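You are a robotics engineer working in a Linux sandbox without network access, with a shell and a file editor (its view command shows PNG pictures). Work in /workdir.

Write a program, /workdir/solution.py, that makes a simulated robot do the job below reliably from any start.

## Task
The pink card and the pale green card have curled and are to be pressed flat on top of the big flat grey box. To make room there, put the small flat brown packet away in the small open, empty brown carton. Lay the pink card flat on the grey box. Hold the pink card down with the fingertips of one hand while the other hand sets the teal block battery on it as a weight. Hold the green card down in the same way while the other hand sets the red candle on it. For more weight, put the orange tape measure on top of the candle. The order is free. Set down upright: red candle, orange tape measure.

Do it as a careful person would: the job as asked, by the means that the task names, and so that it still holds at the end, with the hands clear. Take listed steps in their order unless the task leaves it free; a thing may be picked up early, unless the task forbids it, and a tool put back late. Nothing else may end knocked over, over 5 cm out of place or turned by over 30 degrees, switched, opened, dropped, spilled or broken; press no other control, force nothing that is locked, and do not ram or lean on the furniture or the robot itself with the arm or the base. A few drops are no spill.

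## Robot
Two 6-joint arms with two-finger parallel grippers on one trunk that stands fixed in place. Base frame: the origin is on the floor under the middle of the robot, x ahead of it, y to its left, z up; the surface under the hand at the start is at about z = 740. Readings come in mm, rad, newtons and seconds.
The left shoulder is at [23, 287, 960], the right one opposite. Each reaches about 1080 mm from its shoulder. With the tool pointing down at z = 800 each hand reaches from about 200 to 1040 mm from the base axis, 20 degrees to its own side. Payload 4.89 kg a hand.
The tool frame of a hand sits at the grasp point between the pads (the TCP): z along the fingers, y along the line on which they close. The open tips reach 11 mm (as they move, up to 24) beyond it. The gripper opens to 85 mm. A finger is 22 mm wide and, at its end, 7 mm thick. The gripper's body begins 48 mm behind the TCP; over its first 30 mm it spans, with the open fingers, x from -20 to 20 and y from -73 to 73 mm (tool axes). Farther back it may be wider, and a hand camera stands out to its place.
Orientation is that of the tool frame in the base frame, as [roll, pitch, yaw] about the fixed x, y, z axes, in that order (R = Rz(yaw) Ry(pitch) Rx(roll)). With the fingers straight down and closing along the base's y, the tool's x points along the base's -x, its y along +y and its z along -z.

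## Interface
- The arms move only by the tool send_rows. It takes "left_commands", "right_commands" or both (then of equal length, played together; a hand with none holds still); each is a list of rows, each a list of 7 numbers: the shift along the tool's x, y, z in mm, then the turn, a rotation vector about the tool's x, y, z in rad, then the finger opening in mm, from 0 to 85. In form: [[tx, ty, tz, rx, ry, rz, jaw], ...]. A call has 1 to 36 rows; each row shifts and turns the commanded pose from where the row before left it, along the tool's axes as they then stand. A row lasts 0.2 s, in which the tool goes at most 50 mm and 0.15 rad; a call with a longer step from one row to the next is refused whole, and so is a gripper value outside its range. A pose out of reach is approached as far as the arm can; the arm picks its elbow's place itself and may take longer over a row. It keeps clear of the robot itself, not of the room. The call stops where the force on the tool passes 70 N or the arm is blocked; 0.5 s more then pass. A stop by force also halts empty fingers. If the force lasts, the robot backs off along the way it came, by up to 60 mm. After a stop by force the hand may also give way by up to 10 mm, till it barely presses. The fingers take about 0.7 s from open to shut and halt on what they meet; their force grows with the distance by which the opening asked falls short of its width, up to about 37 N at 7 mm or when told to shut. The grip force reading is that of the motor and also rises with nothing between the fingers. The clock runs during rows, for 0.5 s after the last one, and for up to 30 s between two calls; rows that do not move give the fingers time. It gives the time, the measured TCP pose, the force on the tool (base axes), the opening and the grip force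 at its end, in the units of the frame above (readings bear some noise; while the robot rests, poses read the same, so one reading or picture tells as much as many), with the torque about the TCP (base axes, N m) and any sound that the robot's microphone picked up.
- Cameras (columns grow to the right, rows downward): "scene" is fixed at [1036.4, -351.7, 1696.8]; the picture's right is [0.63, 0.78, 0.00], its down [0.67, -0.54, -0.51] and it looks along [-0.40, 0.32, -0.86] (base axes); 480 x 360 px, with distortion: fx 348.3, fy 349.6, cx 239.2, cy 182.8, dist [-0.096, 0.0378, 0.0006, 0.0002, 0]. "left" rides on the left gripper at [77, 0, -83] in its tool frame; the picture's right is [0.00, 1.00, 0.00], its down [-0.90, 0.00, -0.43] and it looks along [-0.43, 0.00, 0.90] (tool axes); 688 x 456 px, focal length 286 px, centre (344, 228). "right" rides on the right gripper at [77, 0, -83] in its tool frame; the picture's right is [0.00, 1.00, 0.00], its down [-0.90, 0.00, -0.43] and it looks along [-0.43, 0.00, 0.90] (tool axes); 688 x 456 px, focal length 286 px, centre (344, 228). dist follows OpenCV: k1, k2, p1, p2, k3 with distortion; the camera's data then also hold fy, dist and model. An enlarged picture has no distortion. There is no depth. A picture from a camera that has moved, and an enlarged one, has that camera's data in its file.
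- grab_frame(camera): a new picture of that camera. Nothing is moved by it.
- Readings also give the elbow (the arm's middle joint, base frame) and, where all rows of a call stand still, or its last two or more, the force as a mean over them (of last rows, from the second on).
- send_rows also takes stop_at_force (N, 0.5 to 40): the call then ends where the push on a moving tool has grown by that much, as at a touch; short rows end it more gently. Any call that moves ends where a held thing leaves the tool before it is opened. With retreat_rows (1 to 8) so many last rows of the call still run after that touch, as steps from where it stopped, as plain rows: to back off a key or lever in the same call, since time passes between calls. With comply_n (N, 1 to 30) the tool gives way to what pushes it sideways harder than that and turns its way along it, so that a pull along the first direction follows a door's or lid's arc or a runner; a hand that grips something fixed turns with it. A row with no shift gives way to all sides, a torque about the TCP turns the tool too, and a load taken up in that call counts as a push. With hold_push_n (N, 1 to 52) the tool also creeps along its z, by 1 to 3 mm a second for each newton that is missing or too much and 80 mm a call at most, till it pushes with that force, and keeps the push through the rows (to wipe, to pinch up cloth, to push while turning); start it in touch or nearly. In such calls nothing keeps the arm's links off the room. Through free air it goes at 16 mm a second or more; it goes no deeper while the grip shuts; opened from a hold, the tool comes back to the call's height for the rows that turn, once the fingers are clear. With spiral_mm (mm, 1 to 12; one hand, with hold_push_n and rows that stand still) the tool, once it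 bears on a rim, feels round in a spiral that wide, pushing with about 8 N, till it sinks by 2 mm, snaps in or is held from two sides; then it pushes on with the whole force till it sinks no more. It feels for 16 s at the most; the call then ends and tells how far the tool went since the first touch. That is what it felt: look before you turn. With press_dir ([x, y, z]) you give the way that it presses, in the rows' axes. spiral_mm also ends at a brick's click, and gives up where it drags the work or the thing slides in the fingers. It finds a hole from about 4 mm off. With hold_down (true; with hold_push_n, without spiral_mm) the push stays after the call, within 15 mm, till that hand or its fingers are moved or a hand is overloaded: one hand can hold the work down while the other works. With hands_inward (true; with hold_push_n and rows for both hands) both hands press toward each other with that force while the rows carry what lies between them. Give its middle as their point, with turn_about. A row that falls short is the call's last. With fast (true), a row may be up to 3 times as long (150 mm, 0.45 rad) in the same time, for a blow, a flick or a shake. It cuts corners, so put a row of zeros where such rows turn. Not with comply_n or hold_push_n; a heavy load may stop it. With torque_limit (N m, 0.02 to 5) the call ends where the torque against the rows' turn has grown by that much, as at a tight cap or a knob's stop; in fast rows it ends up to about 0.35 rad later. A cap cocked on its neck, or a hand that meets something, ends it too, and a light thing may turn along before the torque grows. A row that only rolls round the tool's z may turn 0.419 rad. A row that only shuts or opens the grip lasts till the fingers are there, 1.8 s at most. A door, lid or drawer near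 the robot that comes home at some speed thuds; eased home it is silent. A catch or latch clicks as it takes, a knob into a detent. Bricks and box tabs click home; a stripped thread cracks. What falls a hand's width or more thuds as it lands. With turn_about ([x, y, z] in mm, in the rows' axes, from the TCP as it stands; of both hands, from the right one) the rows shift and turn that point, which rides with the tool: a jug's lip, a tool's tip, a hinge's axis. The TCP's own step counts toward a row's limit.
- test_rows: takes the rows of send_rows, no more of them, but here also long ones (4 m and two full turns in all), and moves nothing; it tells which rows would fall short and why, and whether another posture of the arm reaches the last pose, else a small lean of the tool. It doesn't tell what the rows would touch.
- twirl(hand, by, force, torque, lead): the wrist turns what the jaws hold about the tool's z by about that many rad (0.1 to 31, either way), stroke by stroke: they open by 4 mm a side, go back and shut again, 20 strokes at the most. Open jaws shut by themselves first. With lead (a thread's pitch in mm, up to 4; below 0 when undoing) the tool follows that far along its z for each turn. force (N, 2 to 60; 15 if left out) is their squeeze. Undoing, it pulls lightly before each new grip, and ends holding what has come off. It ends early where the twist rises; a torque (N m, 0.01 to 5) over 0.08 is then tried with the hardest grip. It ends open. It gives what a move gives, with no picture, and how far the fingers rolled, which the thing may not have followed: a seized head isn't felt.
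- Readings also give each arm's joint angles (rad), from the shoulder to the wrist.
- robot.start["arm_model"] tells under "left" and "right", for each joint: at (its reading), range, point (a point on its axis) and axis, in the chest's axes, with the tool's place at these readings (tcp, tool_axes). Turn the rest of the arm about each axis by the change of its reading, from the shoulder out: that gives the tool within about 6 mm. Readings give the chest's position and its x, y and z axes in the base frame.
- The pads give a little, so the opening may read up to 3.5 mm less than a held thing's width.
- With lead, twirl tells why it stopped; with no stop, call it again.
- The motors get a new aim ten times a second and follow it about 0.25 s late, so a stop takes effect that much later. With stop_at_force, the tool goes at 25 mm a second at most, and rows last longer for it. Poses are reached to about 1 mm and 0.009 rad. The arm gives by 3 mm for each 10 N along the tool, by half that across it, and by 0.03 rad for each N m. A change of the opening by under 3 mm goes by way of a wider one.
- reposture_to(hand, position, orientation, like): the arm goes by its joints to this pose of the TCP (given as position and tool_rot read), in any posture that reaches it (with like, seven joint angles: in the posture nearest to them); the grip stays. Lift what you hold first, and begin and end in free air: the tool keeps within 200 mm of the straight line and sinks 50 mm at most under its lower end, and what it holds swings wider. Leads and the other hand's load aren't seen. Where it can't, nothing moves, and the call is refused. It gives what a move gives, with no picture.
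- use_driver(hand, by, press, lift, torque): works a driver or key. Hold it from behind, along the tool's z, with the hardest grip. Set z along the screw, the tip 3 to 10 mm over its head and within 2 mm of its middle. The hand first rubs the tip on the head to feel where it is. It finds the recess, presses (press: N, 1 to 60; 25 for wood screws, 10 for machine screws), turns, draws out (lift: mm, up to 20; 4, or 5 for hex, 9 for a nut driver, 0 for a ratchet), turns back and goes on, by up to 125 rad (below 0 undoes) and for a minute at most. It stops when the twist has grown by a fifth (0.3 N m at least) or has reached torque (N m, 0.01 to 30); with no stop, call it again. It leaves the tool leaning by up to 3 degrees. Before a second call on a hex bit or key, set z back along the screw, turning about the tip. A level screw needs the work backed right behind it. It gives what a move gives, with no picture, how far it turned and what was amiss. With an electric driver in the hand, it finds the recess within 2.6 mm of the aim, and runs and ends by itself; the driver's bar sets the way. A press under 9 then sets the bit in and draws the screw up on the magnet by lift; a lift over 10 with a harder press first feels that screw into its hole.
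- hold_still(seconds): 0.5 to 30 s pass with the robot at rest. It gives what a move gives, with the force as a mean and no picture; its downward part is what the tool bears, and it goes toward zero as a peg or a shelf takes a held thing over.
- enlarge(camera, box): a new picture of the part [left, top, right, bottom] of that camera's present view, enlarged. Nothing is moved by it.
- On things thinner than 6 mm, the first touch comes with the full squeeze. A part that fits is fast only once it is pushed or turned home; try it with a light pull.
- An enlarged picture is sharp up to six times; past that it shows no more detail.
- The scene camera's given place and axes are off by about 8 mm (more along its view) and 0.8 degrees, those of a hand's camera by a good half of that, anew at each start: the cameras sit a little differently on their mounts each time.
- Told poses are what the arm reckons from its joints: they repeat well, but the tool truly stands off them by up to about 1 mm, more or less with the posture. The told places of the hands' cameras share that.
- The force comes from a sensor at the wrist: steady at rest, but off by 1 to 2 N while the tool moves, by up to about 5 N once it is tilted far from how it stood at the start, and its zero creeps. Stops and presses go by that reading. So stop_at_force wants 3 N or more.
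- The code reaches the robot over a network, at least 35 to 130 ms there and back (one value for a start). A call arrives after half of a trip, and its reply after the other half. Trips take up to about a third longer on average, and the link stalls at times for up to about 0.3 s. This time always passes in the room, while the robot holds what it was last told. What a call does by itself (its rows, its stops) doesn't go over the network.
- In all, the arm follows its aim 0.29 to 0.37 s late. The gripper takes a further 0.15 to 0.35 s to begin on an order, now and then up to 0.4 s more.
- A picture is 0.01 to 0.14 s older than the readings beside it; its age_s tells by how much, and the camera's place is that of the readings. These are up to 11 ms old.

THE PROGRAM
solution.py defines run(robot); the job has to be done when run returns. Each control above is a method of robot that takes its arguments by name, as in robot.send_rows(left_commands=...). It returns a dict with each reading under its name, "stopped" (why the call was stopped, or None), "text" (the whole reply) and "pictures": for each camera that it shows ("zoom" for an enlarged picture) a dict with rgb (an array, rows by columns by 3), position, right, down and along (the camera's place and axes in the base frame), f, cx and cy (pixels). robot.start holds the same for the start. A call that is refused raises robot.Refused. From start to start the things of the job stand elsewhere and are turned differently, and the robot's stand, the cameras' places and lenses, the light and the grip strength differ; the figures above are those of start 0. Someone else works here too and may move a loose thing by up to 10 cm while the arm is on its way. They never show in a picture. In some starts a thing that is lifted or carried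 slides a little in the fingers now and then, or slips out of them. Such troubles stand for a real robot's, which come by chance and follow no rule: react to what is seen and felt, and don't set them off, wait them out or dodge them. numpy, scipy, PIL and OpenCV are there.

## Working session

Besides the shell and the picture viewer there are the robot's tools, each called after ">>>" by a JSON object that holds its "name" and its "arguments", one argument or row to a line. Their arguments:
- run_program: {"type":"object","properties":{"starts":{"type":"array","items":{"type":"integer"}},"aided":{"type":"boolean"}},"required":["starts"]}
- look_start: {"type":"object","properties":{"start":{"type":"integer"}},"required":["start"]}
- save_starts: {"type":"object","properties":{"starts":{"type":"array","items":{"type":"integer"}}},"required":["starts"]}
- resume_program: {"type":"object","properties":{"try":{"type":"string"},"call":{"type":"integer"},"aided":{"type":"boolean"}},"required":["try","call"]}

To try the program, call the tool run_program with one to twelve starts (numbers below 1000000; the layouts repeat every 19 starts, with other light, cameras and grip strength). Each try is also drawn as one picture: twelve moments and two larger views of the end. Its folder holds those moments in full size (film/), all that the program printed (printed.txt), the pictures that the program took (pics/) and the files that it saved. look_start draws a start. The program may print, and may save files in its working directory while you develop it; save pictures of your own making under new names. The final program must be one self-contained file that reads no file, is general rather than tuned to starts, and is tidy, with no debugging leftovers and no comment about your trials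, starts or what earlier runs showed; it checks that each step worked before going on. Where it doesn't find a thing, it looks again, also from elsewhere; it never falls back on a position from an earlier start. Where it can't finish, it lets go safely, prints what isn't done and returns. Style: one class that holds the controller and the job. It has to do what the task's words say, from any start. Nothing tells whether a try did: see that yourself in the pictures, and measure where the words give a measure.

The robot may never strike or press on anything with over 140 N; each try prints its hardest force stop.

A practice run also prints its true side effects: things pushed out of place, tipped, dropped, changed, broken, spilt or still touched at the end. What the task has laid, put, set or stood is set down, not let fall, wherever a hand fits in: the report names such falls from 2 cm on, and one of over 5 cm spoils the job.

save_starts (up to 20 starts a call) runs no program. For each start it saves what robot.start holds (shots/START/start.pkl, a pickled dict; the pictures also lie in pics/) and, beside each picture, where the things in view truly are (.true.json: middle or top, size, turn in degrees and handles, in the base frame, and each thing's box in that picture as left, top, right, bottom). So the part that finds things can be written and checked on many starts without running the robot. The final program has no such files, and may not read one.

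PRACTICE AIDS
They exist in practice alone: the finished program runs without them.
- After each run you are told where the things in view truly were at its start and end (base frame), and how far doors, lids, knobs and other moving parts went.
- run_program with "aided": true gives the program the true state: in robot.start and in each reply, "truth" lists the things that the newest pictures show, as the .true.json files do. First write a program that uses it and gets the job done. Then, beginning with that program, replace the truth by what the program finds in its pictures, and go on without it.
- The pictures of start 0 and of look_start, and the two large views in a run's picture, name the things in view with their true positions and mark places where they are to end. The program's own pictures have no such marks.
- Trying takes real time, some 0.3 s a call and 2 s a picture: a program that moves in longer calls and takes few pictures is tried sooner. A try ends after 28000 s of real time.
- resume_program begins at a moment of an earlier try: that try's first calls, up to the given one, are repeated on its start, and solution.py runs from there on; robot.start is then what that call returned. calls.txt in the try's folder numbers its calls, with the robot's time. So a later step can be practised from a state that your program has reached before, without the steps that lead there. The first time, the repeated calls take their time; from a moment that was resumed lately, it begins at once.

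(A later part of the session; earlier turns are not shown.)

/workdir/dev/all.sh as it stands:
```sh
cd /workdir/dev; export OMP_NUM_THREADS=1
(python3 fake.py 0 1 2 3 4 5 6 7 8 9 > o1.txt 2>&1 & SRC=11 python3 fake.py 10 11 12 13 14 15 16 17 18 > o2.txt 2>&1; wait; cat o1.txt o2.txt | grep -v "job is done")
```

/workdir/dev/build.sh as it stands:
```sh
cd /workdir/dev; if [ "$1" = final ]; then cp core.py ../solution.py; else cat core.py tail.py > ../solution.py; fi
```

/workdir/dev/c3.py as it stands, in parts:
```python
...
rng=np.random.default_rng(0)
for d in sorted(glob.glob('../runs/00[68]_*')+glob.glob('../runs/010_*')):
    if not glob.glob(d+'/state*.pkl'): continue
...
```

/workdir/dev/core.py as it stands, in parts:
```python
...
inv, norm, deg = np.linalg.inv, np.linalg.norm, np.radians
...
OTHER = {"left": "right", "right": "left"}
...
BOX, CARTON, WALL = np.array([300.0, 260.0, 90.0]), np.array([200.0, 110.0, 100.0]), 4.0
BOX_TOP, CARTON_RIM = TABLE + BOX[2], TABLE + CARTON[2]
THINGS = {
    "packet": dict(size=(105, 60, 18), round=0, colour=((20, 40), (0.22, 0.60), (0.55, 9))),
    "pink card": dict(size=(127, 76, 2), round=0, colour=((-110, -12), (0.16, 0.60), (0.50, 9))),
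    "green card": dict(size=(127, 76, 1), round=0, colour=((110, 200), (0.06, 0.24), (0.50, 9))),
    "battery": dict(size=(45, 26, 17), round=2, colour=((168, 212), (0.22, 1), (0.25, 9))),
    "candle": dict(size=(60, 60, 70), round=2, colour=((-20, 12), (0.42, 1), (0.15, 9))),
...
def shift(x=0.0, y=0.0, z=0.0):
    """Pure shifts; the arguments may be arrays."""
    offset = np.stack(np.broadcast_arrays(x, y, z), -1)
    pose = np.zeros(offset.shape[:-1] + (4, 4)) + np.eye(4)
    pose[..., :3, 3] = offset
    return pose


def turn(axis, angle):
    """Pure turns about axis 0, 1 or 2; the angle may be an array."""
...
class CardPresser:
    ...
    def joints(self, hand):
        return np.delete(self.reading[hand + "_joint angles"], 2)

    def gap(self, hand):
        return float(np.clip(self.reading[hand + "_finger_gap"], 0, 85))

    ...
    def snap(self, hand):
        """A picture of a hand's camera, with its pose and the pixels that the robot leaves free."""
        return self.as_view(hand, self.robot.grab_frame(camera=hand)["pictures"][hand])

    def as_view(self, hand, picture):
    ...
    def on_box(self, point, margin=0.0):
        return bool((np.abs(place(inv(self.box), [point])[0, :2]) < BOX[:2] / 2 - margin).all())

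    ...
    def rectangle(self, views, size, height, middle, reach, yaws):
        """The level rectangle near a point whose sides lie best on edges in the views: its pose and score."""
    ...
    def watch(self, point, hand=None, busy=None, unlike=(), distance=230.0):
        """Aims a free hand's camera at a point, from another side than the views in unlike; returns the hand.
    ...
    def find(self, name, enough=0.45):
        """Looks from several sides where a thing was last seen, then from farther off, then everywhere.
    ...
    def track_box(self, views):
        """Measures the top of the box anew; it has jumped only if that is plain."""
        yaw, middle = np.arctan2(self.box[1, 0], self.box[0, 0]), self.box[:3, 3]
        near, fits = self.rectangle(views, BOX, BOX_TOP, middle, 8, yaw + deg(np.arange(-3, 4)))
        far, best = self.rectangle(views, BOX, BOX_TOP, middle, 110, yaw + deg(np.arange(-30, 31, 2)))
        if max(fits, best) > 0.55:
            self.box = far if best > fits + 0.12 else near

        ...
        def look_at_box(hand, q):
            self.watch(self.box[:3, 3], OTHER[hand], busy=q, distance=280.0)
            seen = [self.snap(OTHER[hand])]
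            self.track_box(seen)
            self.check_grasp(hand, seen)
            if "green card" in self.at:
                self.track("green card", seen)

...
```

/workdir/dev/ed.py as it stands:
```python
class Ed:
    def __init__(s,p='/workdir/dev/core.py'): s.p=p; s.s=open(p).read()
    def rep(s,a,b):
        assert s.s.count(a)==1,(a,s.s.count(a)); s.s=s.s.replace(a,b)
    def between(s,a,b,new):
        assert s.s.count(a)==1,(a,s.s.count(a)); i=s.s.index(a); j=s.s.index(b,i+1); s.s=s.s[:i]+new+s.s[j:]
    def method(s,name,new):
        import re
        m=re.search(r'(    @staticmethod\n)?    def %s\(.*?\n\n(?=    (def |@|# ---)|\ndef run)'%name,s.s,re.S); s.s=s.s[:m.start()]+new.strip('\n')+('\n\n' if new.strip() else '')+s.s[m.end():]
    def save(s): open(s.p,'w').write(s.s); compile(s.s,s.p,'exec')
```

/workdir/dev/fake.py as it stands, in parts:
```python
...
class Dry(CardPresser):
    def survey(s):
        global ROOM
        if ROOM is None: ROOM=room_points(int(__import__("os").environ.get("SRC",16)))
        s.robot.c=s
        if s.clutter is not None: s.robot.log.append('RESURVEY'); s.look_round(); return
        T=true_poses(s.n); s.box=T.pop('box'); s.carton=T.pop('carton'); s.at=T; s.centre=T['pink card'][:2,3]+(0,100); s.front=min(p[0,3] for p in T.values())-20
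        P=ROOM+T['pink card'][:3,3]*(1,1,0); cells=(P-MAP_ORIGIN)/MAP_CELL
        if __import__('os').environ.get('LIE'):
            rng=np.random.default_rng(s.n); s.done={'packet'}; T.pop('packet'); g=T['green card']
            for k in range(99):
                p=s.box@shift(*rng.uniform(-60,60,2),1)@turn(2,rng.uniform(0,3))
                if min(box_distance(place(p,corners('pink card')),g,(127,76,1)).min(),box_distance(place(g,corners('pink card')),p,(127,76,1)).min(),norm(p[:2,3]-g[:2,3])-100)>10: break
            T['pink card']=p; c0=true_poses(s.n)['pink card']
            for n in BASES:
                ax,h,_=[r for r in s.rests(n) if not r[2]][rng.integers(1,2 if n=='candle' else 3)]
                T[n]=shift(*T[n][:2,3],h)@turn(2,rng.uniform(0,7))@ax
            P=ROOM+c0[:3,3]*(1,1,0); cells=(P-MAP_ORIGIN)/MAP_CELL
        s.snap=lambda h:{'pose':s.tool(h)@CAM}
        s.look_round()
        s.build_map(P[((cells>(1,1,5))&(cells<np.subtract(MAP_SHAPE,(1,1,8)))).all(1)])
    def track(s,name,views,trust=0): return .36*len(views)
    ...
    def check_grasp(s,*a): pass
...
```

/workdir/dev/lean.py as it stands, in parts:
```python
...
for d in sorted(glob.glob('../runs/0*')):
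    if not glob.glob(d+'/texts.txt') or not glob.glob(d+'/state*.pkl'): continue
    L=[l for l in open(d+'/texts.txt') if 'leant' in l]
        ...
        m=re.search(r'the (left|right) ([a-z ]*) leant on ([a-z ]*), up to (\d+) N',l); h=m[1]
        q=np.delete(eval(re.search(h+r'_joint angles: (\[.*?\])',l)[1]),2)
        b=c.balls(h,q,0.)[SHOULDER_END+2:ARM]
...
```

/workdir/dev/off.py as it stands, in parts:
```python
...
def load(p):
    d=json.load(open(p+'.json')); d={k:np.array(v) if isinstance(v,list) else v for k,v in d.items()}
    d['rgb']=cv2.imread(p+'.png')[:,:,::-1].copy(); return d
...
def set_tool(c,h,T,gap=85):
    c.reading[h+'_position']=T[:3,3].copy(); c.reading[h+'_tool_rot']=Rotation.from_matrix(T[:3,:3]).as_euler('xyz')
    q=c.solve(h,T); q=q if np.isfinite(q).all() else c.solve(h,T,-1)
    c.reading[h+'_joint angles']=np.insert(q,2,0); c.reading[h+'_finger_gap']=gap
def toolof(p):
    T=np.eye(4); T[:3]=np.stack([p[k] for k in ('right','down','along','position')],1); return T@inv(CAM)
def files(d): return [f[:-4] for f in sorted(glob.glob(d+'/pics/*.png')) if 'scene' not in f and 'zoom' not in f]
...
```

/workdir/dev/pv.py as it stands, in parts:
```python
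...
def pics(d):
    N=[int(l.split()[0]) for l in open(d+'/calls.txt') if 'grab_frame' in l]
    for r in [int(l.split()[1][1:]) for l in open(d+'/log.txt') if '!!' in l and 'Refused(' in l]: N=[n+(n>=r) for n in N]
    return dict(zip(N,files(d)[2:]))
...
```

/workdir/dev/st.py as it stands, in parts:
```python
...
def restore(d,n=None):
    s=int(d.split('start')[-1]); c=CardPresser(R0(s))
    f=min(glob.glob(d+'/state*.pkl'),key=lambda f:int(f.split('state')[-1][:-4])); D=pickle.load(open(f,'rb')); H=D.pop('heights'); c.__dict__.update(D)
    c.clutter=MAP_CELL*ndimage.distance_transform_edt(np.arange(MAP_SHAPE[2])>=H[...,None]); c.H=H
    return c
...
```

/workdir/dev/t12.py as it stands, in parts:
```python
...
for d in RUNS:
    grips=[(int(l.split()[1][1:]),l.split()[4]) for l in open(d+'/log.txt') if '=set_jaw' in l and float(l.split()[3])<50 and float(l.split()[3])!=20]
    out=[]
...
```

```bash
cd /workdir/dev; cat > b1.py <<'E'
from st import *
import re
yw=lambda P:round(np.degrees(np.arctan2(P[1,0],P[0,0])))
rng=np.random.default_rng(0); tiles=[]
for d in sorted(glob.glob('../runs/008_*')+glob.glob('../runs/010_*')):
    if not glob.glob(d+'/state*.pkl'): continue
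    c=restore(d); B=c.box.copy()
    grabs=[int(l.split()[0]) for l in open(d+'/calls.txt') if 'grab_frame' in l]
    ns=[int(re.search(r'#(\d+)',l)[1]) for l in open(d+'/log.txt') if '=refit' in l and ', 830.0]' in l]
    if not ns: continue
    f=files(d)[2+grabs.index(ns[0])]; p=load(f); h=f.split('_')[-1]; set_tool(c,h,toolof(p)); 
    L=[l for l in open(d+'/texts.txt') if int(l.split()[0])<ns[0]][-1]; o=OTHER[h]
    c.reading[o+'_joint angles']=eval(re.search(o+r'_joint angles: (\[.*?\])',L)[1]); c.reading[o+'_finger_gap']=2
    v=c.as_view(h,p); c.track_box([v]); R=c.box; bad=[]
    for k in range(8):
        a=rng.uniform(0,6.3); r=rng.uniform(15,100); c.box=shift(r*np.cos(a),r*np.sin(a))@R@turn(2,rng.uniform(-.15,.15)); P=c.box; c.track_box([v])
        if norm((c.box-R)[:2,3])>8 or abs(yw(c.box)-yw(R))>3: bad.append('%d>%d'%(r,norm((c.box-R)[:2,3])))
    print(d[8:],(R-B)[:2,3].round(),'%.2f'%c.rectangle([v],BOX,830,R[:3,3],8,[deg(yw(R))])[1],bad,flush=True)
E
python3 b1.py
```

```text
008_start23 [-2.  0.] 0.60 ['37>133', '84>50', '77>132', '84>50', '17>51', '50>50']
008_start25 [-0. -4.] 0.58 ['47>31', '73>31', '48>27', '59>29', '90>33', '63>28', '43>28', '34>31']
008_start26 [ 2. -0.] 0.61 []
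008_start27 [0. 0.] 0.53 ['96>174', '67>67', '54>54', '59>162', '77>77', '24>24', '97>97', '98>98']
008_start29 [0. 0.] 0.39 ['97>97', '55>55', '93>203', '52>52', '77>77', '76>76', '58>58', '86>86']
008_start30 [0. 0.] 0.73 []
008_start31 [2. 0.] 0.66 []
008_start33 [0. 0.] 0.52 ['58>58', '41>41', '84>84', '93>93', '36>36', '75>75', '92>170', '31>31']
008_start34 [0. 0.] 0.68 []Traceback (most recent call last):
  File "/workdir/dev/b1.py", line 11, in <module>
    f=files(d)[2+grabs.index(ns[0])]; p=load(f); h=f.split('_')[-1]; set_tool(c,h,toolof(p));
                 ~~~~~~~~~~~^^^^^^^
ValueError: 96 is not in list
```

```bash
cd /workdir/dev; cat > /tmp/e4.py <<'E'
import sys; sys.path.insert(0,'/workdir/dev')
from ed import Ed
e=Ed()
e.method('track_box','''    def track_box(self, hand, busy):
        """Looks at the box with a free hand. If the green card on it has moved, the box may have gone along."""
        middle, known, views = self.box[:3, 3], self.at["green card"][:3, 3], []
        for distance in (280.0, 330.0, 380.0):
            self.watch(middle, hand, busy=busy, unlike=views, distance=distance)
            views.append(self.snap(hand))
            if self.track("green card", views) and norm(self.at["green card"][:3, 3] - known) < 10:
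                return views
        yaw, carried = np.arctan2(self.box[1, 0], self.box[0, 0]), middle + self.at["green card"][:3, 3] - known
        stayed = self.rectangle(views, BOX, BOX_TOP, middle, 6, yaw + deg(np.arange(-2, 3)))[1]
        pose, went = self.rectangle(views, BOX, BOX_TOP, carried, 30, yaw + deg(np.arange(-18, 19, 1.5)))
        if went > stayed + 0.05:
            self.box = pose
        return views
''')
e.between('''        def look_at_box(hand, q):''','''        if name in self.at or not any(self.held.values()):''','''        def look_at_box(hand, q):
            self.check_grasp(hand, self.track_box(OTHER[hand], q))

        if "green card" not in self.at:
            self.find("green card")
''')
e.save()
E
python3 /tmp/e4.py; sed -i '/    def track_box(s,\*a): pass/d' fake.py
cat > b2.py <<'E'
from st import *
import re
yw=lambda P:round(np.degrees(np.arctan2(P[1,0],P[0,0])))
rng=np.random.default_rng(0)
for d in sorted(glob.glob('../runs/008_*')+glob.glob('../runs/010_*')):
    if not glob.glob(d+'/state*.pkl'): continue
    c=restore(d); B=c.box.copy(); G=c.at['green card'].copy(); c.at={'green card':G}
    grabs=[int(l.split()[0]) for l in open(d+'/calls.txt') if 'grab_frame' in l]
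    ns=[int(re.search(r'#(\d+)',l)[1]) for l in open(d+'/log.txt') if '=refit' in l and ', 830.0]' in l]
    if not ns or ns[0] not in grabs: continue
    def view(n):
        f=files(d)[2+grabs.index(n)]; p=load(f); h=f.split('_')[-1]; set_tool(c,h,toolof(p)); o=OTHER[h]
        L=[l for l in open(d+'/texts.txt') if int(l.split()[0])<n][-1]
        c.reading[o+'_joint angles']=eval(re.search(o+r'_joint angles: (\[.*?\])',L)[1]); c.reading[o+'_finger_gap']=2
        return c.as_view(h,p)
    V=[view(ns[0])]
    m=c.track('green card',V); e=(c.at['green card']-G)[:2,3].round()
    more=[n for n in grabs if n>ns[-1]][:1]+[n for n in grabs if n<34 and norm(toolof(load(files(d)[2+grabs.index(n)]))[:2,3]-B[:2,3])<260][-1:]
    V+=[view(n) for n in more]; bad=[]
    for k in range(8):
        a=rng.uniform(0,6.3); r=rng.uniform(15,100); M=shift(r*np.cos(a),r*np.sin(a))@B@turn(2,rng.uniform(-.15,.15))@inv(B)
        c.box=M@B if k%2 else B; c.at={'green card':M@G}
        it=iter(V*2); c.watch=lambda *a,**k:None; c.snap=lambda h:next(it); c.track_box('left',None)
        if norm((c.box-B)[:2,3])>8 or norm((c.at['green card']-G)[:2,3])>8: bad.append('%s%d>%d/%d'%('box' if k%2 else 'card',r,norm((c.box-B)[:2,3]),norm((c.at['green card']-G)[:2,3])))
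    print(d[8:],'%.2f'%m,e,len(V),bad,flush=True)
E
python3 b2.py
```

```text
008_start23 0.40 [-2. -0.] 3 []
008_start25 0.40 [-0. -2.] 3 []
008_start26 0.12 [0. 0.] 3 []
008_start27 0.00 [0. 0.] 3 []
008_start29 0.13 [1. 3.] 3 []
008_start30 0.40 [1. 1.] 3 ['box64>37/65']
008_start31 0.20 [ 1. -0.] 3 []
008_start33 0.35 [ 1. -1.] 3 []
008_start34 0.40 [0. 1.] 3 []
008_start36 0.39 [1. 1.] 3 []
008_start37 0.40 [-0.  1.] 3 []
010_start38 0.24 [3. 2.] 3 ['box57>61/63']
010_start39 0.36 [ 1. -0.] 3 []
010_start40 0.18 [ 0. -1.] 3 []
010_start41 0.39 [-0. -2.] 3 ['box16>16/2', 'box65>57/70']
010_start43 0.25 [ 3. -1.] 3 ['box95>89/101']
010_start45 0.18 [0. 2.] 3 ['card22>0/20']
010_start46 0.40 [-2.  1.] 3 []
010_start47 0.24 [3. 0.] 3 ['box97>86/101']
010_start49 0.40 [-1.  0.] 2 []
010_start51 0.35 [ 1. -2.] 2 []
010_start52 0.25 [ 1. -1.] 3 []
010_start54 0.00 [0. 0.] 3 ['box85>69/82']
```

```bash
cd /workdir/dev; cat > /tmp/e5.py <<'E'
import sys; sys.path.insert(0,'/workdir/dev')
from ed import Ed
e=Ed()
e.rep('''                        spots += [spot] if self.box is None or self.on_box(spot) == boxed else []
''','''                        spots += [spot] if anywhere or self.on_box(spot) == boxed else []
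''')
e.rep('''        size, found = np.array(THINGS[name]["size"], float), []
''','''        size, found = np.array(THINGS[name]["size"], float), []
        anywhere = self.box is None or name == "green card"
''')
e.save()
E
python3 /tmp/e5.py; python3 b2.py | grep -v '\[\]$'; bash all.sh | cut -c1-260
```

```text
010_start41 0.39 [-0. -2.] 3 ['box16>16/2']
010_start45 0.18 [0. 2.] 3 ['card22>0/20']
0 cpu 16 rt 237 (20, 'sewing', 'left', 31, 133) (34, 145, '') [186, 250, 249, 171, 240] 19 
there is no clear way for the right arm
1 cpu 42 rt 258 (23, 'sewing', 'left', 40, 168) (25, 203, '') [184, 168, 327, 327, 240] 19 
2 cpu 14 rt 245 (11, 'sewing', 'left', 31, 146) (32, 154, '') [221, 168, 301, 206, 240] 19 
3 cpu 13 rt 238 (26, 'sewing', 'left', 40, 145) (25, 105, '') [188, 166, 180, 222, 239] 20 
there is no clear way for the right arm
4 cpu 39 rt 263 (22, 'sewing', 'left', 58, 148) (34, 176, '') [184, 168, 180, 230, 239] 19 
5 cpu 29 rt 251 (11, 'tower', 'right', 19, 208) (24, 153, '') [184, 167, 180, 230, 296] 20 R(t7 y97 D1.3)
6 cpu 17 rt 236 (18, 'sewing', 'left', 58, 125) (32, 147, '') [184, 168, 180, 171, 240] -15 
7 cpu 20 rt 225 (30, 'tin', 'left', 54, 81) (32, 145, '') [187, 168, 318, 171, 240] 19 
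8 cpu 13 rt 268 (7, 'tower', 'right', 13, 187, [374.0, -81.0, 1071.0], -3, ['approach', 'approach', 'travel', 'follow']) (10, 210, '') [176, 212, 201, 407, 239] -1 L(t52 y97 cu D1.3) R(t50 y-9 cu D1.3) L(t52 y-114 cu D1.7)
9 cpu 14 rt 263 (25, 'tin', 'right', 51, 90) (33, 161, '') [188, 350, 374, 205, 240] -68 
10 cpu 18 rt 243 (24, 'sewing', 'left', 57, 126) (22, 154, '') [188, 168, 248, 193, 240] 19 
11 cpu 23 rt 307 (2, 'sewing', 'right', 35, 176, [695.0, 384.0, 833.0], 11, ['weight_card', 'take', 'pick', 'line']) (21, 247, '') [187, 168, 303, 180, 240] 19 PARKD D[0. 0. 1.]
12 cpu 18 rt 256 (8, 'sewing', 'right', 43, 157) (32, 138, '') [184, 168, 303, 194, 239] -19 
13 cpu 17 rt 266 (30, 'sewing', 'left', 31, 143) (15, 196, '') [188, 168, 303, 241, 291] 19 
14 cpu 24 rt 233 (16, 'sewing', 'right', 43, 163) (27, 147, '') [180, 234, 202, 229, 240] -13 
15 cpu 14 rt 227 (30, 'tin', 'left', 54, 78) (32, 138, '') [184, 168, 305, 171, 239] 19 
16 cpu 31 rt 265 (14, 'sewing', 'left', 31, 139) (26, 212, '') [189, 399, 324, 330, 240] 19 R(t30 y87 D1.3)
17 cpu 22 rt 227 (27, 'sewing', 'left', 40, 126) (33, 136, '') [184, 168, 145, 206, 239] 19 
18 cpu 16 rt 226 (28, 'sewing', 'left', 40, 129) (25, 72, '') [184, 168, 304, 229, 240] 20 
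```

```bash
cd /workdir/dev; LIE=1 bash all.sh | cut -c1-200 | uniq -c
```

```text
      1 0 cpu 11 rt 177 (8, 'sewing', 'left', 31, 49) (13, 103, '') [185, 193, 366] 19 
      1 1 cpu 10 rt 166 (38, 'sewing', 'left', 40, 48) (13, 104, '') [184, 236, 270] -47 R(t82 y63 F cu D1.3)
      1 2 cpu 11 rt 222 (5, 'sewing', 'left', 24, 69, [575.0, 388.0, 1058.0], 7, ['approach', 'approach', 'reach', 'line']) (26, 146, '') [184, 321, 320] 19 PARKD D[-1.  0. -0.] R(t8 y-9 cu D1.3) R(t97 y30 F 
      1 3 cpu 10 rt 194 (30, 'sewing', 'left', 40, 47) (32, 56, '') [194, 217, 269] 19 PARKD D[-1.   0.1 -0. ]
      1 4 cpu 13 rt 197 (29, 'sewing', 'right', 35, 76) (8, 137, '') [184, 208, 373] 20 PARKD D[-1.  0.  0.] R(t67 y103 cu D2.2)
      6 there is no clear way to do the next step
      1 Not in place: tape measure
      1 5 cpu 9 rt 232 (2, 'sewing', 'left', 31, 80, [643.0, 359.0, 936.0], 6, ['approach', 'approach', 'travel', 'follow']) (18, 116, '') [196, 308] 8 RESURVEY
      1 6 cpu 12 rt 185 (15, 'sewing', 'left', 31, 50) (31, 58, '') [195, 322, 579] -13 R(t23 y-41 F cu D1.3)
      1 7 cpu 11 rt 171 (-6, 'sewing', 'right', 31, 73, [534.0, 370.0, 936.0], 1, ['approach', 'approach', 'reach', 'line']) (26, 111, '') [194, 465, 268] 19 
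      6 there is no clear way to do the next step
      1 Not in place: candle, tape measure
      1 8 cpu 7 rt 174 (34, 'sewing', 'left', 57, 76) (31, 57, '') [158] -64 RESURVEY
      1 9 cpu 15 rt 182 (25, 'sewing', 'left', 31, 54) (24, 110, '') [254, 225, 270] -26 R(t23 y-154 cu D1.3)
      1 10 cpu 12 rt 224 (29, 'tower', 'right', 19, 149) (14, 146, '') [194, 320, 392] 20 PARKD D[-1.   0.3 -0. ]
      6 there is no clear way to do the next step
      1 Not in place: candle, tape measure
      1 11 cpu 10 rt 236 (31, 'sewing', 'left', 51, 81) (30, 59, '') [284] -62 RESURVEY
      6 there is no clear way to do the next step
      1 Not in place: candle, tape measure
      1 12 cpu 8 rt 207 (22, 'sewing', 'left', 31, 50) (34, 59, '') [194] 19 RESURVEY
      1 13 cpu 10 rt 242 (22, 'tower', 'right', 19, 217) (18, 167, '') [187, 245, 286] 19 PARKD D[-1.  -0.1 -0. ]
      2 there is no clear way to do the next step
      1 14 cpu 12 rt 238 (9, 'sewing', 'right', 23, 88) (20, 71, '') [399, 277, 240] -72 R(t0 y0 D1.3) L(t30 y-151 D1.3) L(t30 y-151 D1.3) PARKD D[-1.  -0.2  0. ]
      1 15 cpu 13 rt 211 (7, 'sewing', 'left', 31, 48, [522.0, 365.0, 956.0], 12, ['approach', 'approach', 'travel', 'follow']) (38, 56, '') [185, 208, 274] 19 PARKD D[-1.   0.2 -0. ]
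      1 16 cpu 11 rt 181 (24, 'sewing', 'right', 31, 79) (19, 121, '') [292, 271, 247] -51 
      1 17 cpu 13 rt 222 (22, 'sewing', 'left', 40, 48) (15, 116, '') [159, 592, 240] -74 PARKD D[-1.  -0.1  0. ]
      1 18 cpu 8 rt 160 (32, 'sewing', 'left', 40, 48) (21, 101, '') [194, 205, 240] 19 
```

```bash
cd /workdir; bash dev/build.sh; python3 -c "import ast;ast.parse(open('solution.py').read())"; grep -c truth dev/core.py
```

```text
0
```

>>> {"name": "run_program", "arguments": {
  "starts": [58,59,61,62,64,65,66,68,69,70,71,73]
}}

```text
start 58: the program ran to its end; ended at 406 s after 185 calls; force stops 0; side effects: none; picture: runs/011_start58/film.png
truly, at the start (base frame, mm): flat packet middle [624.0, -90.0, 839.0], turned 3.0 degrees; small brown carton inside top [510.0, -410.0, 744.0], turned 0.0 degrees; index card middle [385.0, -150.0, 852.0], turned 0.0 degrees; box of napkin rings middle [621.0, -30.0, 785.0], turned 93.0 degrees; teal nine volt battery middle [373.0, 322.0, 748.0], turned -176.0 degrees; green index card middle [688.0, 35.0, 830.0], turned 3.0 degrees; red pillar candle middle [402.0, 18.0, 775.0], turned -39.0 degrees; orange tape measure middle [645.0, -326.0, 774.0], turned 150.0 degrees; sewing machine hand wheel middle [565.0, 341.0, 980.0], turned to -0.0 degrees (shut 0.0, open 360.0); sewing machine winder spindle middle [540.0, 404.0, 1046.0], turned to -0.0 degrees (shut 0.0, open 360.0); sewing machine bobbin winder middle [540.0, 412.0, 1043.0], slid to 0.0 (shut 0.0, open 12.0); sewing machine reverse button middle [497.0, 381.0, 875.0], slid to -0.0 (shut 0.0, open 3.0); sewing machine power switch middle [522.0, 345.0, 825.0], slid to 0.0 (shut 0.0, open 14.0); small white box front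 flap middle [300.0, 159.0, 864.0], turned to 92.0 degrees (shut 0.0, open 150.0); sewing machine start and stop button middle [494.0, 426.0, 875.0], slid to -0.0 (shut 0.0, open 3.0); computer tower middle [577.0, -662.0, 928.0], turned -89.0 degrees
truly, at the end (base frame, mm): flat packet middle [510.0, -393.0, 775.0], turned 0.0 degrees; index card middle [633.0, -96.0, 831.0], turned 4.0 degrees; box of napkin rings middle [621.0, -30.0, 785.0], turned 93.0 degrees; teal nine volt battery middle [620.0, -96.0, 841.0], turned 5.0 degrees; green index card middle [688.0, 35.0, 830.0], turned 3.0 degrees; red pillar candle middle [700.0, 34.0, 866.0], turned -2.0 degrees; orange tape measure middle [699.0, 33.0, 935.0], turned -147.0 degrees; sewing machine winder spindle middle [540.0, 404.0, 1046.0], turned to -0.0 degrees (shut 0.0, open 360.0); sewing machine bobbin winder middle [540.0, 412.0, 1043.0], slid to 0.0 (shut 0.0, open 12.0); computer tower disc tray middle [426.0, -665.0, 1064.0], slid to 0.0 (shut 0.0, open 140.0); sewing machine stitch dial middle [487.0, 423.0, 980.0], turned to 0.0 degrees (shut 0.0, open 144.0); sewing machine hand wheel middle [565.0, 341.0, 980.0], turned to -0.0 degrees (shut 0.0, open 360.0); small brown carton left flap middle [446.0, -410.0, 885.0], turned to 100.1 degrees (shut 0.0, open 150.0); sewing machine start and stop button middle [494.0, 426.0, 875.0], slid to -0.0 (shut 0.0, open 3.0); sewing machine middle [544.0, 546.0, 908.0], turned -86.0 degrees; computer tower power button middle [367.0, -666.0, 920.0], slid to -0.0 (shut 0.0, open 3.0)
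truly, parts that move: sewing machine hand wheel turns from 0 (shut) to 360 (open) degrees: -0 at the start, -0 to -0 on the way, -0 at the end; sewing machine winder spindle turns from 0 (shut) to 360 (open) degrees: -0 at the start, -0 to -0 on the way, -0 at the end; sewing machine bobbin winder slides from 0 (shut) to 12 (open) mm: 0 at the start, 0 to 0 on the way, 0 at the end; sewing machine reverse button slides from 0 (shut) to 3 (open) mm: -0 at the start, -0 to -0 on the way, -0 at the end; sewing machine power switch slides from 0 (shut) to 14 (open) mm: 0 at the start, 0 to 0 on the way, 0 at the end; small white box front flap turns from 0 (shut) to 150 (open) degrees: 92 at the start, 92 to 92 on the way, 92 at the end; sewing machine start and stop button slides from 0 (shut) to 3 (open) mm: -0 at the start, -0 to -0 on the way, -0 at the end; small brown carton left flap turns from 0 (shut) to 150 (open) degrees: 100.1 at the start, 100.1 to 100.1 on the way, 100.1 at the end
the battery slipped out of the fingers
The job is done.

start 59: the program ran to its end; ended at 300 s after 159 calls; force stops 0; side effects: none; picture: runs/011_start59/film.png
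truly, at the start (base frame, mm): flat packet middle [670.0, 50.0, 839.0], turned -90.0 degrees; small brown carton inside top [610.0, -310.0, 744.0], turned 0.0 degrees; index card middle [485.0, -50.0, 852.0], turned 0.0 degrees; box of napkin rings middle [730.0, 50.0, 785.0], turned 0.0 degrees; teal nine volt battery middle [470.0, 410.0, 748.0], turned -90.0 degrees; green index card middle [792.0, -20.0, 830.0], turned -90.0 degrees; red pillar candle middle [714.0, 233.0, 775.0], turned -158.0 degrees; orange tape measure middle [866.0, -197.0, 774.0], turned 66.0 degrees; small brown carton left flap middle [546.0, -310.0, 885.0], turned to 100.1 degrees (shut 0.0, open 150.0); sewing machine hand wheel middle [665.0, 441.0, 980.0], turned to -0.0 degrees (shut 0.0, open 360.0); small white box front flap middle [400.0, 259.0, 864.0], turned to 92.0 degrees (shut 0.0, open 150.0); sewing machine winder spindle middle [640.0, 504.0, 1046.0], turned to -0.0 degrees (shut 0.0, open 360.0); sewing machine bobbin winder middle [640.0, 512.0, 1043.0], slid to 0.0 (shut 0.0, open 12.0); sewing machine stitch dial middle [587.0, 523.0, 980.0], turned to 0.0 degrees (shut 0.0, open 144.0); sewing machine reverse button middle [597.0, 481.0, 875.0], slid to -0.0 (shut 0.0, open 3.0); sewing machine power switch middle [622.0, 445.0, 825.0], slid to 0.0 (shut 0.0, open 14.0)
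truly, at the end (base frame, mm): flat packet middle [610.0, -350.0, 775.0], turned 180.0 degrees; small brown carton inside top [610.0, -310.0, 744.0], turned 0.0 degrees; index card middle [708.0, 80.0, 831.0], turned 46.0 degrees; box of napkin rings middle [730.0, 50.0, 785.0], turned 0.0 degrees; teal nine volt battery middle [717.0, 88.0, 841.0], turned -134.0 degrees; green index card middle [793.0, -21.0, 830.0], turned -90.0 degrees; red pillar candle middle [792.0, -31.0, 866.0], turned -158.0 degrees; orange tape measure middle [792.0, -31.0, 935.0], turned 61.0 degrees; computer tower disc tray middle [526.0, -565.0, 1064.0], slid to 0.0 (shut 0.0, open 140.0); sewing machine winder spindle middle [640.0, 504.0, 1046.0], turned to -0.0 degrees (shut 0.0, open 360.0); sewing machine bobbin winder middle [640.0, 512.0, 1043.0], slid to 0.0 (shut 0.0, open 12.0); computer tower eject button middle [469.0, -621.0, 1042.0], slid to -0.0 (shut 0.0, open 3.0); sewing machine hand wheel middle [665.0, 441.0, 980.0], turned to -0.0 degrees (shut 0.0, open 360.0); computer tower power button middle [467.0, -566.0, 920.0], slid to -0.0 (shut 0.0, open 3.0); small brown carton left flap middle [545.0, -310.0, 885.0], turned to 100.1 degrees (shut 0.0, open 150.0); sewing machine middle [644.0, 646.0, 908.0], turned -86.0 degrees
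truly, parts that move: small brown carton left flap turns from 0 (shut) to 150 (open) degrees: 100.1 at the start, 100.1 to 100.1 on the way, 100.1 at the end; sewing machine hand wheel turns from 0 (shut) to 360 (open) degrees: -0 at the start, -0 to -0 on the way, -0 at the end; small white box front flap turns from 0 (shut) to 150 (open) degrees: 92 at the start, 92 to 92 on the way, 92 at the end; sewing machine winder spindle turns from 0 (shut) to 360 (open) degrees: -0 at the start, -0 to -0 on the way, -0 at the end; sewing machine bobbin winder slides from 0 (shut) to 12 (open) mm: 0 at the start, 0 to 0 on the way, 0 at the end; sewing machine stitch dial turns from 0 (shut) to 144 (open) degrees: 0 at the start, 0 to 0 on the way, 0 at the end; sewing machine reverse button slides from 0 (shut) to 3 (open) mm: -0 at the start, -0 to -0 on the way, -0 at the end; sewing machine power switch slides from 0 (shut) to 14 (open) mm: 0 at the start, 0 to 0 on the way, 0 at the end
The job is done.

start 61: the program ran to its end; ended at 293 s after 149 calls; force stops 0; side effects: none; picture: runs/011_start61/film.png
truly, at the start (base frame, mm): flat packet middle [600.0, -101.0, 839.0], turned -2.0 degrees; small brown carton inside top [510.0, -410.0, 744.0], turned 0.0 degrees; index card middle [385.0, -150.0, 852.0], turned 0.0 degrees; box of napkin rings middle [602.0, -41.0, 785.0], turned 88.0 degrees; teal nine volt battery middle [381.0, 324.0, 748.0], turned -85.0 degrees; green index card middle [674.0, 19.0, 830.0], turned -2.0 degrees; red pillar candle middle [718.0, 314.0, 775.0], turned -146.0 degrees; orange tape measure middle [638.0, -269.0, 774.0], turned -17.0 degrees; sewing machine hand wheel middle [565.0, 341.0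, 980.0], turned to -0.0 degrees (shut 0.0, open 360.0); sewing machine winder spindle middle [540.0, 404.0, 1046.0], turned to -0.0 degrees (shut 0.0, open 360.0); sewing machine bobbin winder middle [540.0, 412.0, 1043.0], slid to 0.0 (shut 0.0, open 12.0); sewing machine stitch dial middle [487.0, 423.0, 980.0], turned to 0.0 degrees (shut 0.0, open 144.0); sewing machine reverse button middle [497.0, 381.0, 875.0], slid to -0.0 (shut 0.0, open 3.0); recipe tin lid middle [395.0, -150.0, 843.0], turned to -0.0 degrees (shut 0.0, open 100.0); sewing machine power switch middle [522.0, 345.0, 825.0], slid to 0.0 (shut 0.0, open 14.0); sewing machine start and stop button middle [494.0, 426.0, 875.0], slid to -0.0 (shut 0.0, open 3.0)
truly, at the end (base frame, mm): flat packet middle [509.0, -475.0, 775.0], turned 0.0 degrees; small brown carton inside top [509.0, -410.0, 744.0], turned 0.0 degrees; index card middle [562.0, -99.0, 831.0], turned 55.0 degrees; box of napkin rings middle [602.0, -41.0, 785.0], turned 88.0 degrees; teal nine volt battery middle [569.0, -88.0, 841.0], turned -126.0 degrees; green index card middle [675.0, 18.0, 830.0], turned -2.0 degrees; red pillar candle middle [661.0, 19.0, 866.0], turned 153.0 degrees; orange tape measure middle [660.0, 20.0, 935.0], turned 12.0 degrees; sewing machine winder spindle middle [540.0, 404.0, 1046.0], turned to -0.0 degrees (shut 0.0, open 360.0); sewing machine bobbin winder middle [540.0, 412.0, 1043.0], slid to 0.0 (shut 0.0, open 12.0); sewing machine stitch dial middle [487.0, 423.0, 980.0], turned to 0.0 degrees (shut 0.0, open 144.0); sewing machine hand wheel middle [565.0, 341.0, 980.0], turned to -0.0 degrees (shut 0.0, open 360.0); small brown carton left flap middle [445.0, -410.0, 885.0],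 turned to 100.2 degrees (shut 0.0, open 150.0); sewing machine start and stop button middle [494.0, 426.0, 875.0], slid to -0.0 (shut 0.0, open 3.0); sewing machine middle [544.0, 546.0, 908.0], turned -86.0 degrees; computer tower middle [577.0, -662.0, 928.0], turned -89.0 degrees
truly, parts that move: sewing machine hand wheel turns from 0 (shut) to 360 (open) degrees: -0 at the start, -0 to -0 on the way, -0 at the end; sewing machine winder spindle turns from 0 (shut) to 360 (open) degrees: -0 at the start, -0 to -0 on the way, -0 at the end; sewing machine bobbin winder slides from 0 (shut) to 12 (open) mm: 0 at the start, 0 to 0 on the way, 0 at the end; sewing machine stitch dial turns from 0 (shut) to 144 (open) degrees: 0 at the start, 0 to 0 on the way, 0 at the end; sewing machine reverse button slides from 0 (shut) to 3 (open) mm: -0 at the start, -0 to -0 on the way, -0 at the end; recipe tin lid turns from 0 (shut) to 100 (open) degrees: -0 at the start, -0 to -0 on the way, -0 at the end; sewing machine power switch slides from 0 (shut) to 14 (open) mm: 0 at the start, 0 to 0 on the way, 0 at the end; sewing machine start and stop button slides from 0 (shut) to 3 (open) mm: -0 at the start, -0 to -0 on the way, -0 at the end
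the packet slipped out of the fingers
The job is done.

start 62: the program ran to its end; ended at 342 s after 157 calls; force stops 0; side effects: none; picture: runs/011_start62/film.png
truly, at the start (base frame, mm): flat packet middle [836.0, -5.0, 839.0], turned 177.0 degrees; small brown carton inside top [660.0, -360.0, 744.0], turned 0.0 degrees; index card middle [535.0, -100.0, 852.0], turned 0.0 degrees; box of napkin rings middle [833.0, -65.0, 785.0], turned -93.0 degrees; teal nine volt battery middle [522.0, 442.0, 748.0], turned -169.0 degrees; green index card middle [760.0, -124.0, 830.0], turned 177.0 degrees; red pillar candle middle [645.0, 254.0, 775.0], turned -129.0 degrees; orange tape measure middle [780.0, -284.0, 774.0], turned -173.0 degrees; small brown carton left flap middle [596.0, -360.0, 885.0], turned to 100.1 degrees (shut 0.0, open 150.0); sewing machine hand wheel middle [715.0, 391.0, 980.0], turned to -0.0 degrees (shut 0.0, open 360.0); small white box front flap middle [450.0, 209.0, 864.0], turned to 92.0 degrees (shut 0.0, open 150.0); sewing machine winder spindle middle [690.0, 454.0, 1046.0], turned to -0.0 degrees (shut 0.0, open 360.0); sewing machine stitch dial middle [637.0, 473.0, 980.0], turned to 0.0 degrees (shut 0.0, open 144.0); sewing machine bobbin winder middle [690.0, 462.0, 1043.0], slid to 0.0 (shut 0.0, open 12.0); sewing machine reverse button middle [647.0, 431.0, 875.0], slid to -0.0 (shut 0.0, open 3.0); computer tower middle [727.0, -612.0, 928.0], turned -89.0 degrees
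truly, at the end (base frame, mm): flat packet middle [660.0, -398.0, 775.0], turned 180.0 degrees; index card middle [846.0, 2.0, 831.0], turned -4.0 degrees; box of napkin rings middle [833.0, -65.0, 785.0], turned -93.0 degrees; teal nine volt battery middle [859.0, 2.0, 841.0], turned 86.0 degrees; green index card middle [760.0, -124.0, 830.0], turned 177.0 degrees; red pillar candle middle [772.0, -125.0, 866.0], turned -102.0 degrees; orange tape measure middle [773.0, -125.0, 935.0], turned -168.0 degrees; sewing machine winder spindle middle [690.0, 454.0, 1046.0], turned to -0.0 degrees (shut 0.0, open 360.0); sewing machine bobbin winder middle [690.0, 462.0, 1043.0], slid to 0.0 (shut 0.0, open 12.0); computer tower disc tray middle [576.0, -615.0, 1064.0], slid to 0.0 (shut 0.0, open 140.0); sewing machine stitch dial middle [637.0, 473.0, 980.0], turned to 0.0 degrees (shut 0.0, open 144.0); sewing machine hand wheel middle [715.0, 391.0, 980.0], turned to -0.0 degrees (shut 0.0, open 360.0); computer tower power button middle [517.0, -616.0, 920.0], slid to -0.0 (shut 0.0, open 3.0); sewing machine start and stop button middle [644.0, 476.0, 875.0], slid to -0.0 (shut 0.0, open 3.0); sewing machine reverse button middle [647.0, 431.0, 875.0], slid to -0.0 (shut 0.0, open 3.0); small brown carton left flap middle [595.0, -360.0, 885.0], turned to 100.1 degrees (shut 0.0, open 150.0)
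truly, parts that move: small brown carton left flap turns from 0 (shut) to 150 (open) degrees: 100.1 at the start, 100.1 to 100.1 on the way, 100.1 at the end; sewing machine hand wheel turns from 0 (shut) to 360 (open) degrees: -0 at the start, -0 to -0 on the way, -0 at the end; small white box front flap turns from 0 (shut) to 150 (open) degrees: 92 at the start, 92 to 92 on the way, 92 at the end; sewing machine winder spindle turns from 0 (shut) to 360 (open) degrees: -0 at the start, -0 to -0 on the way, -0 at the end; sewing machine stitch dial turns from 0 (shut) to 144 (open) degrees: 0 at the start, 0 to 0 on the way, 0 at the end; sewing machine bobbin winder slides from 0 (shut) to 12 (open) mm: 0 at the start, 0 to 0 on the way, 0 at the end; sewing machine reverse button slides from 0 (shut) to 3 (open) mm: -0 at the start, -0 to -0 on the way, -0 at the end; computer tower disc tray slides from 0 (shut) to 140 (open) mm: 0 at the start, 0 to 0 on the way, 0 at the end
The job is done.

start 64: the program ran to its end; ended at 361 s after 175 calls; force stops 0; side effects: none; picture: runs/011_start64/film.png
truly, at the start (base frame, mm): flat packet middle [755.0, 44.0, 839.0], turned 80.0 degrees; small brown carton inside top [560.0, -360.0, 744.0], turned 0.0 degrees; index card middle [435.0, -100.0, 852.0], turned 0.0 degrees; box of napkin rings middle [696.0, 55.0, 785.0], turned 170.0 degrees; teal nine volt battery middle [420.0, 360.0, 748.0], turned -90.0 degrees; green index card middle [647.0, 135.0, 830.0], turned 80.0 degrees; red pillar candle middle [573.0, 273.0, 775.0], turned 67.0 degrees; orange tape measure middle [782.0, -153.0, 774.0], turned -173.0 degrees; sewing machine hand wheel middle [615.0, 391.0, 980.0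], turned to -0.0 degrees (shut 0.0, open 360.0); sewing machine winder spindle middle [590.0, 454.0, 1046.0], turned to -0.0 degrees (shut 0.0, open 360.0); sewing machine bobbin winder middle [590.0, 462.0, 1043.0], slid to 0.0 (shut 0.0, open 12.0); sewing machine stitch dial middle [537.0, 473.0, 980.0], turned to 0.0 degrees (shut 0.0, open 144.0); sewing machine reverse button middle [547.0, 431.0, 875.0], slid to -0.0 (shut 0.0, open 3.0); small brown carton left flap middle [496.0, -360.0, 885.0], turned to 100.1 degrees (shut 0.0, open 150.0); sewing machine power switch middle [572.0, 395.0, 825.0], slid to 0.0 (shut 0.0, open 14.0); sewing machine start and stop button middle [544.0, 476.0, 875.0], slid to -0.0 (shut 0.0, open 3.0)
truly, at the end (base frame, mm): flat packet middle [560.0, -397.0, 775.0], turned 0.0 degrees; small brown carton inside top [560.0, -360.0, 744.0], turned 0.0 degrees; index card middle [730.0, 18.0, 831.0], turned 36.0 degrees; box of napkin rings middle [696.0, 55.0, 785.0], turned 170.0 degrees; teal nine volt battery middle [740.0, 23.0, 841.0], turned -143.0 degrees; green index card middle [648.0, 135.0, 830.0], turned 80.0 degrees; red pillar candle middle [645.0, 123.0, 866.0], turned 118.0 degrees; orange tape measure middle [645.0, 122.0, 935.0], turned -146.0 degrees; sewing machine winder spindle middle [590.0, 454.0, 1046.0], turned to -0.0 degrees (shut 0.0, open 360.0); sewing machine bobbin winder middle [590.0, 462.0, 1043.0], slid to 0.0 (shut 0.0, open 12.0); sewing machine stitch dial middle [537.0, 473.0, 980.0], turned to 0.0 degrees (shut 0.0, open 144.0); sewing machine hand wheel middle [615.0, 391.0, 980.0], turned to -0.0 degrees (shut 0.0, open 360.0); small brown carton left flap middle [496.0, -360.0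, 885.0], turned to 100.1 degrees (shut 0.0, open 150.0); computer tower middle [627.0, -612.0, 928.0], turned -89.0 degrees; sewing machine reverse button middle [547.0, 431.0, 875.0], slid to -0.0 (shut 0.0, open 3.0); sewing machine middle [594.0, 596.0, 908.0], turned -86.0 degrees
truly, parts that move: sewing machine hand wheel turns from 0 (shut) to 360 (open) degrees: -0 at the start, -0 to -0 on the way, -0 at the end; sewing machine winder spindle turns from 0 (shut) to 360 (open) degrees: -0 at the start, -0 to -0 on the way, -0 at the end; sewing machine bobbin winder slides from 0 (shut) to 12 (open) mm: 0 at the start, 0 to 0 on the way, 0 at the end; sewing machine stitch dial turns from 0 (shut) to 144 (open) degrees: 0 at the start, 0 to 0 on the way, 0 at the end; sewing machine reverse button slides from 0 (shut) to 3 (open) mm: -0 at the start, -0 to -0 on the way, -0 at the end; small brown carton left flap turns from 0 (shut) to 150 (open) degrees: 100.1 at the start, 100.1 to 100.1 on the way, 100.1 at the end; sewing machine power switch slides from 0 (shut) to 14 (open) mm: 0 at the start, 0 to 0 on the way, 0 at the end; sewing machine start and stop button slides from 0 (shut) to 3 (open) mm: -0 at the start, -0 to -0 on the way, -0 at the end
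the candle slipped out of the fingers
The job is done.

start 65: the program ran to its end; ended at 394 s after 185 calls; force stops 0; side effects: none; picture: runs/011_start65/film.png
truly, at the start (base frame, mm): flat packet middle [643.0, 370.0, 839.0], turned -79.0 degrees; small brown carton inside top [560.0, 40.0, 744.0], turned 0.0 degrees; index card middle [435.0, 300.0, 852.0], turned 0.0 degrees; box of napkin rings middle [702.0, 382.0, 785.0], turned 11.0 degrees; teal nine volt battery middle [420.0, 760.0, 748.0], turned -90.0 degrees; green index card middle [776.0, 325.0, 830.0], turned -79.0 degrees; red pillar candle middle [753.0, 811.0, 775.0], turned -63.0 degrees; orange tape measure middle [713.0, 152.0, 774.0], turned 11.0 degrees; small brown carton left flap middle [496.0, 40.0, 885.0], turned to 100.1 degrees (shut 0.0, open 150.0); small white box front flap middle [350.0, 609.0, 864.0], turned to 92.0 degrees (shut 0.0, open 150.0); small brown carton middle [560.0, 40.0, 790.0], turned 0.0 degrees; computer tower middle [627.0, -212.0, 928.0], turned -89.0 degrees; recipe tin lid middle [445.0, 300.0, 843.0], turned to -0.0 degrees (shut 0.0, open 100.0); small white box middle [395.0, 615.0, 782.0], turned -82.0 degrees; sewing machine hand wheel middle [615.0, 791.0, 980.0], turned to -0.0 degrees (shut 0.0, open 360.0); recipe tin middle [450.0, 300.0, 790.0], turned -90.0 degrees
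truly, at the end (base frame, mm): flat packet middle [551.0, 41.0, 789.0], turned 180.0 degrees; small brown carton inside top [560.0, 40.0, 744.0], turned 0.0 degrees; index card middle [638.0, 368.0, 831.0], turned -74.0 degrees; box of napkin rings middle [702.0, 382.0, 785.0], turned 11.0 degrees; teal nine volt battery middle [636.0, 385.0, 841.0], turned -149.0 degrees; green index card middle [776.0, 325.0, 830.0], turned -79.0 degrees; red pillar candle middle [808.0, 880.0, 775.0], turned -58.0 degrees; orange tape measure middle [713.0, 152.0, 774.0], turned 11.0 degrees; small white box front flap middle [350.0, 609.0, 864.0], turned to 92.0 degrees (shut 0.0, open 150.0); sewing machine hand wheel middle [615.0, 791.0, 980.0], turned to -0.0 degrees (shut 0.0, open 360.0); computer tower middle [627.0, -212.0, 928.0], turned -89.0 degrees
truly, parts that move: small brown carton left flap turns from 0 (shut) to 150 (open) degrees: 100.1 at the start, 100.1 to 100.1 on the way, 100.1 at the end; small white box front flap turns from 0 (shut) to 150 (open) degrees: 92 at the start, 92 to 92 on the way, 92 at the end; recipe tin lid turns from 0 (shut) to 100 (open) degrees: -0 at the start, -0 to -0 on the way, -0 at the end; sewing machine hand wheel turns from 0 (shut) to 360 (open) degrees: -0 at the start, -0 to -0 on the way, -0 at the end; sewing machine winder spindle turns from 0 (shut) to 360 (open) degrees: -0 at the start, -0 to -0 on the way, -0 at the end; sewing machine bobbin winder slides from 0 (shut) to 12 (open) mm: 0 at the start, 0 to 0 on the way, 0 at the end; computer tower disc tray slides from 0 (shut) to 140 (open) mm: 0 at the start, 0 to 0 on the way, 0 at the end; computer tower eject button slides from 0 (shut) to 3 (open) mm: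 -0 at the start, -0 to -0 on the way, -0 at the end
the right arm did not arrive: it fell short
there is no clear way to do the next step
there is no clear way to do the next step
there is no clear way to do the next step
there is no clear way to do the next step
there is no clear way to do the next step
Not in place: candle, tape measure

start 66: the program ran to its end; ended at 314 s after 152 calls; force stops 0; side effects: none; picture: runs/011_start66/film.png
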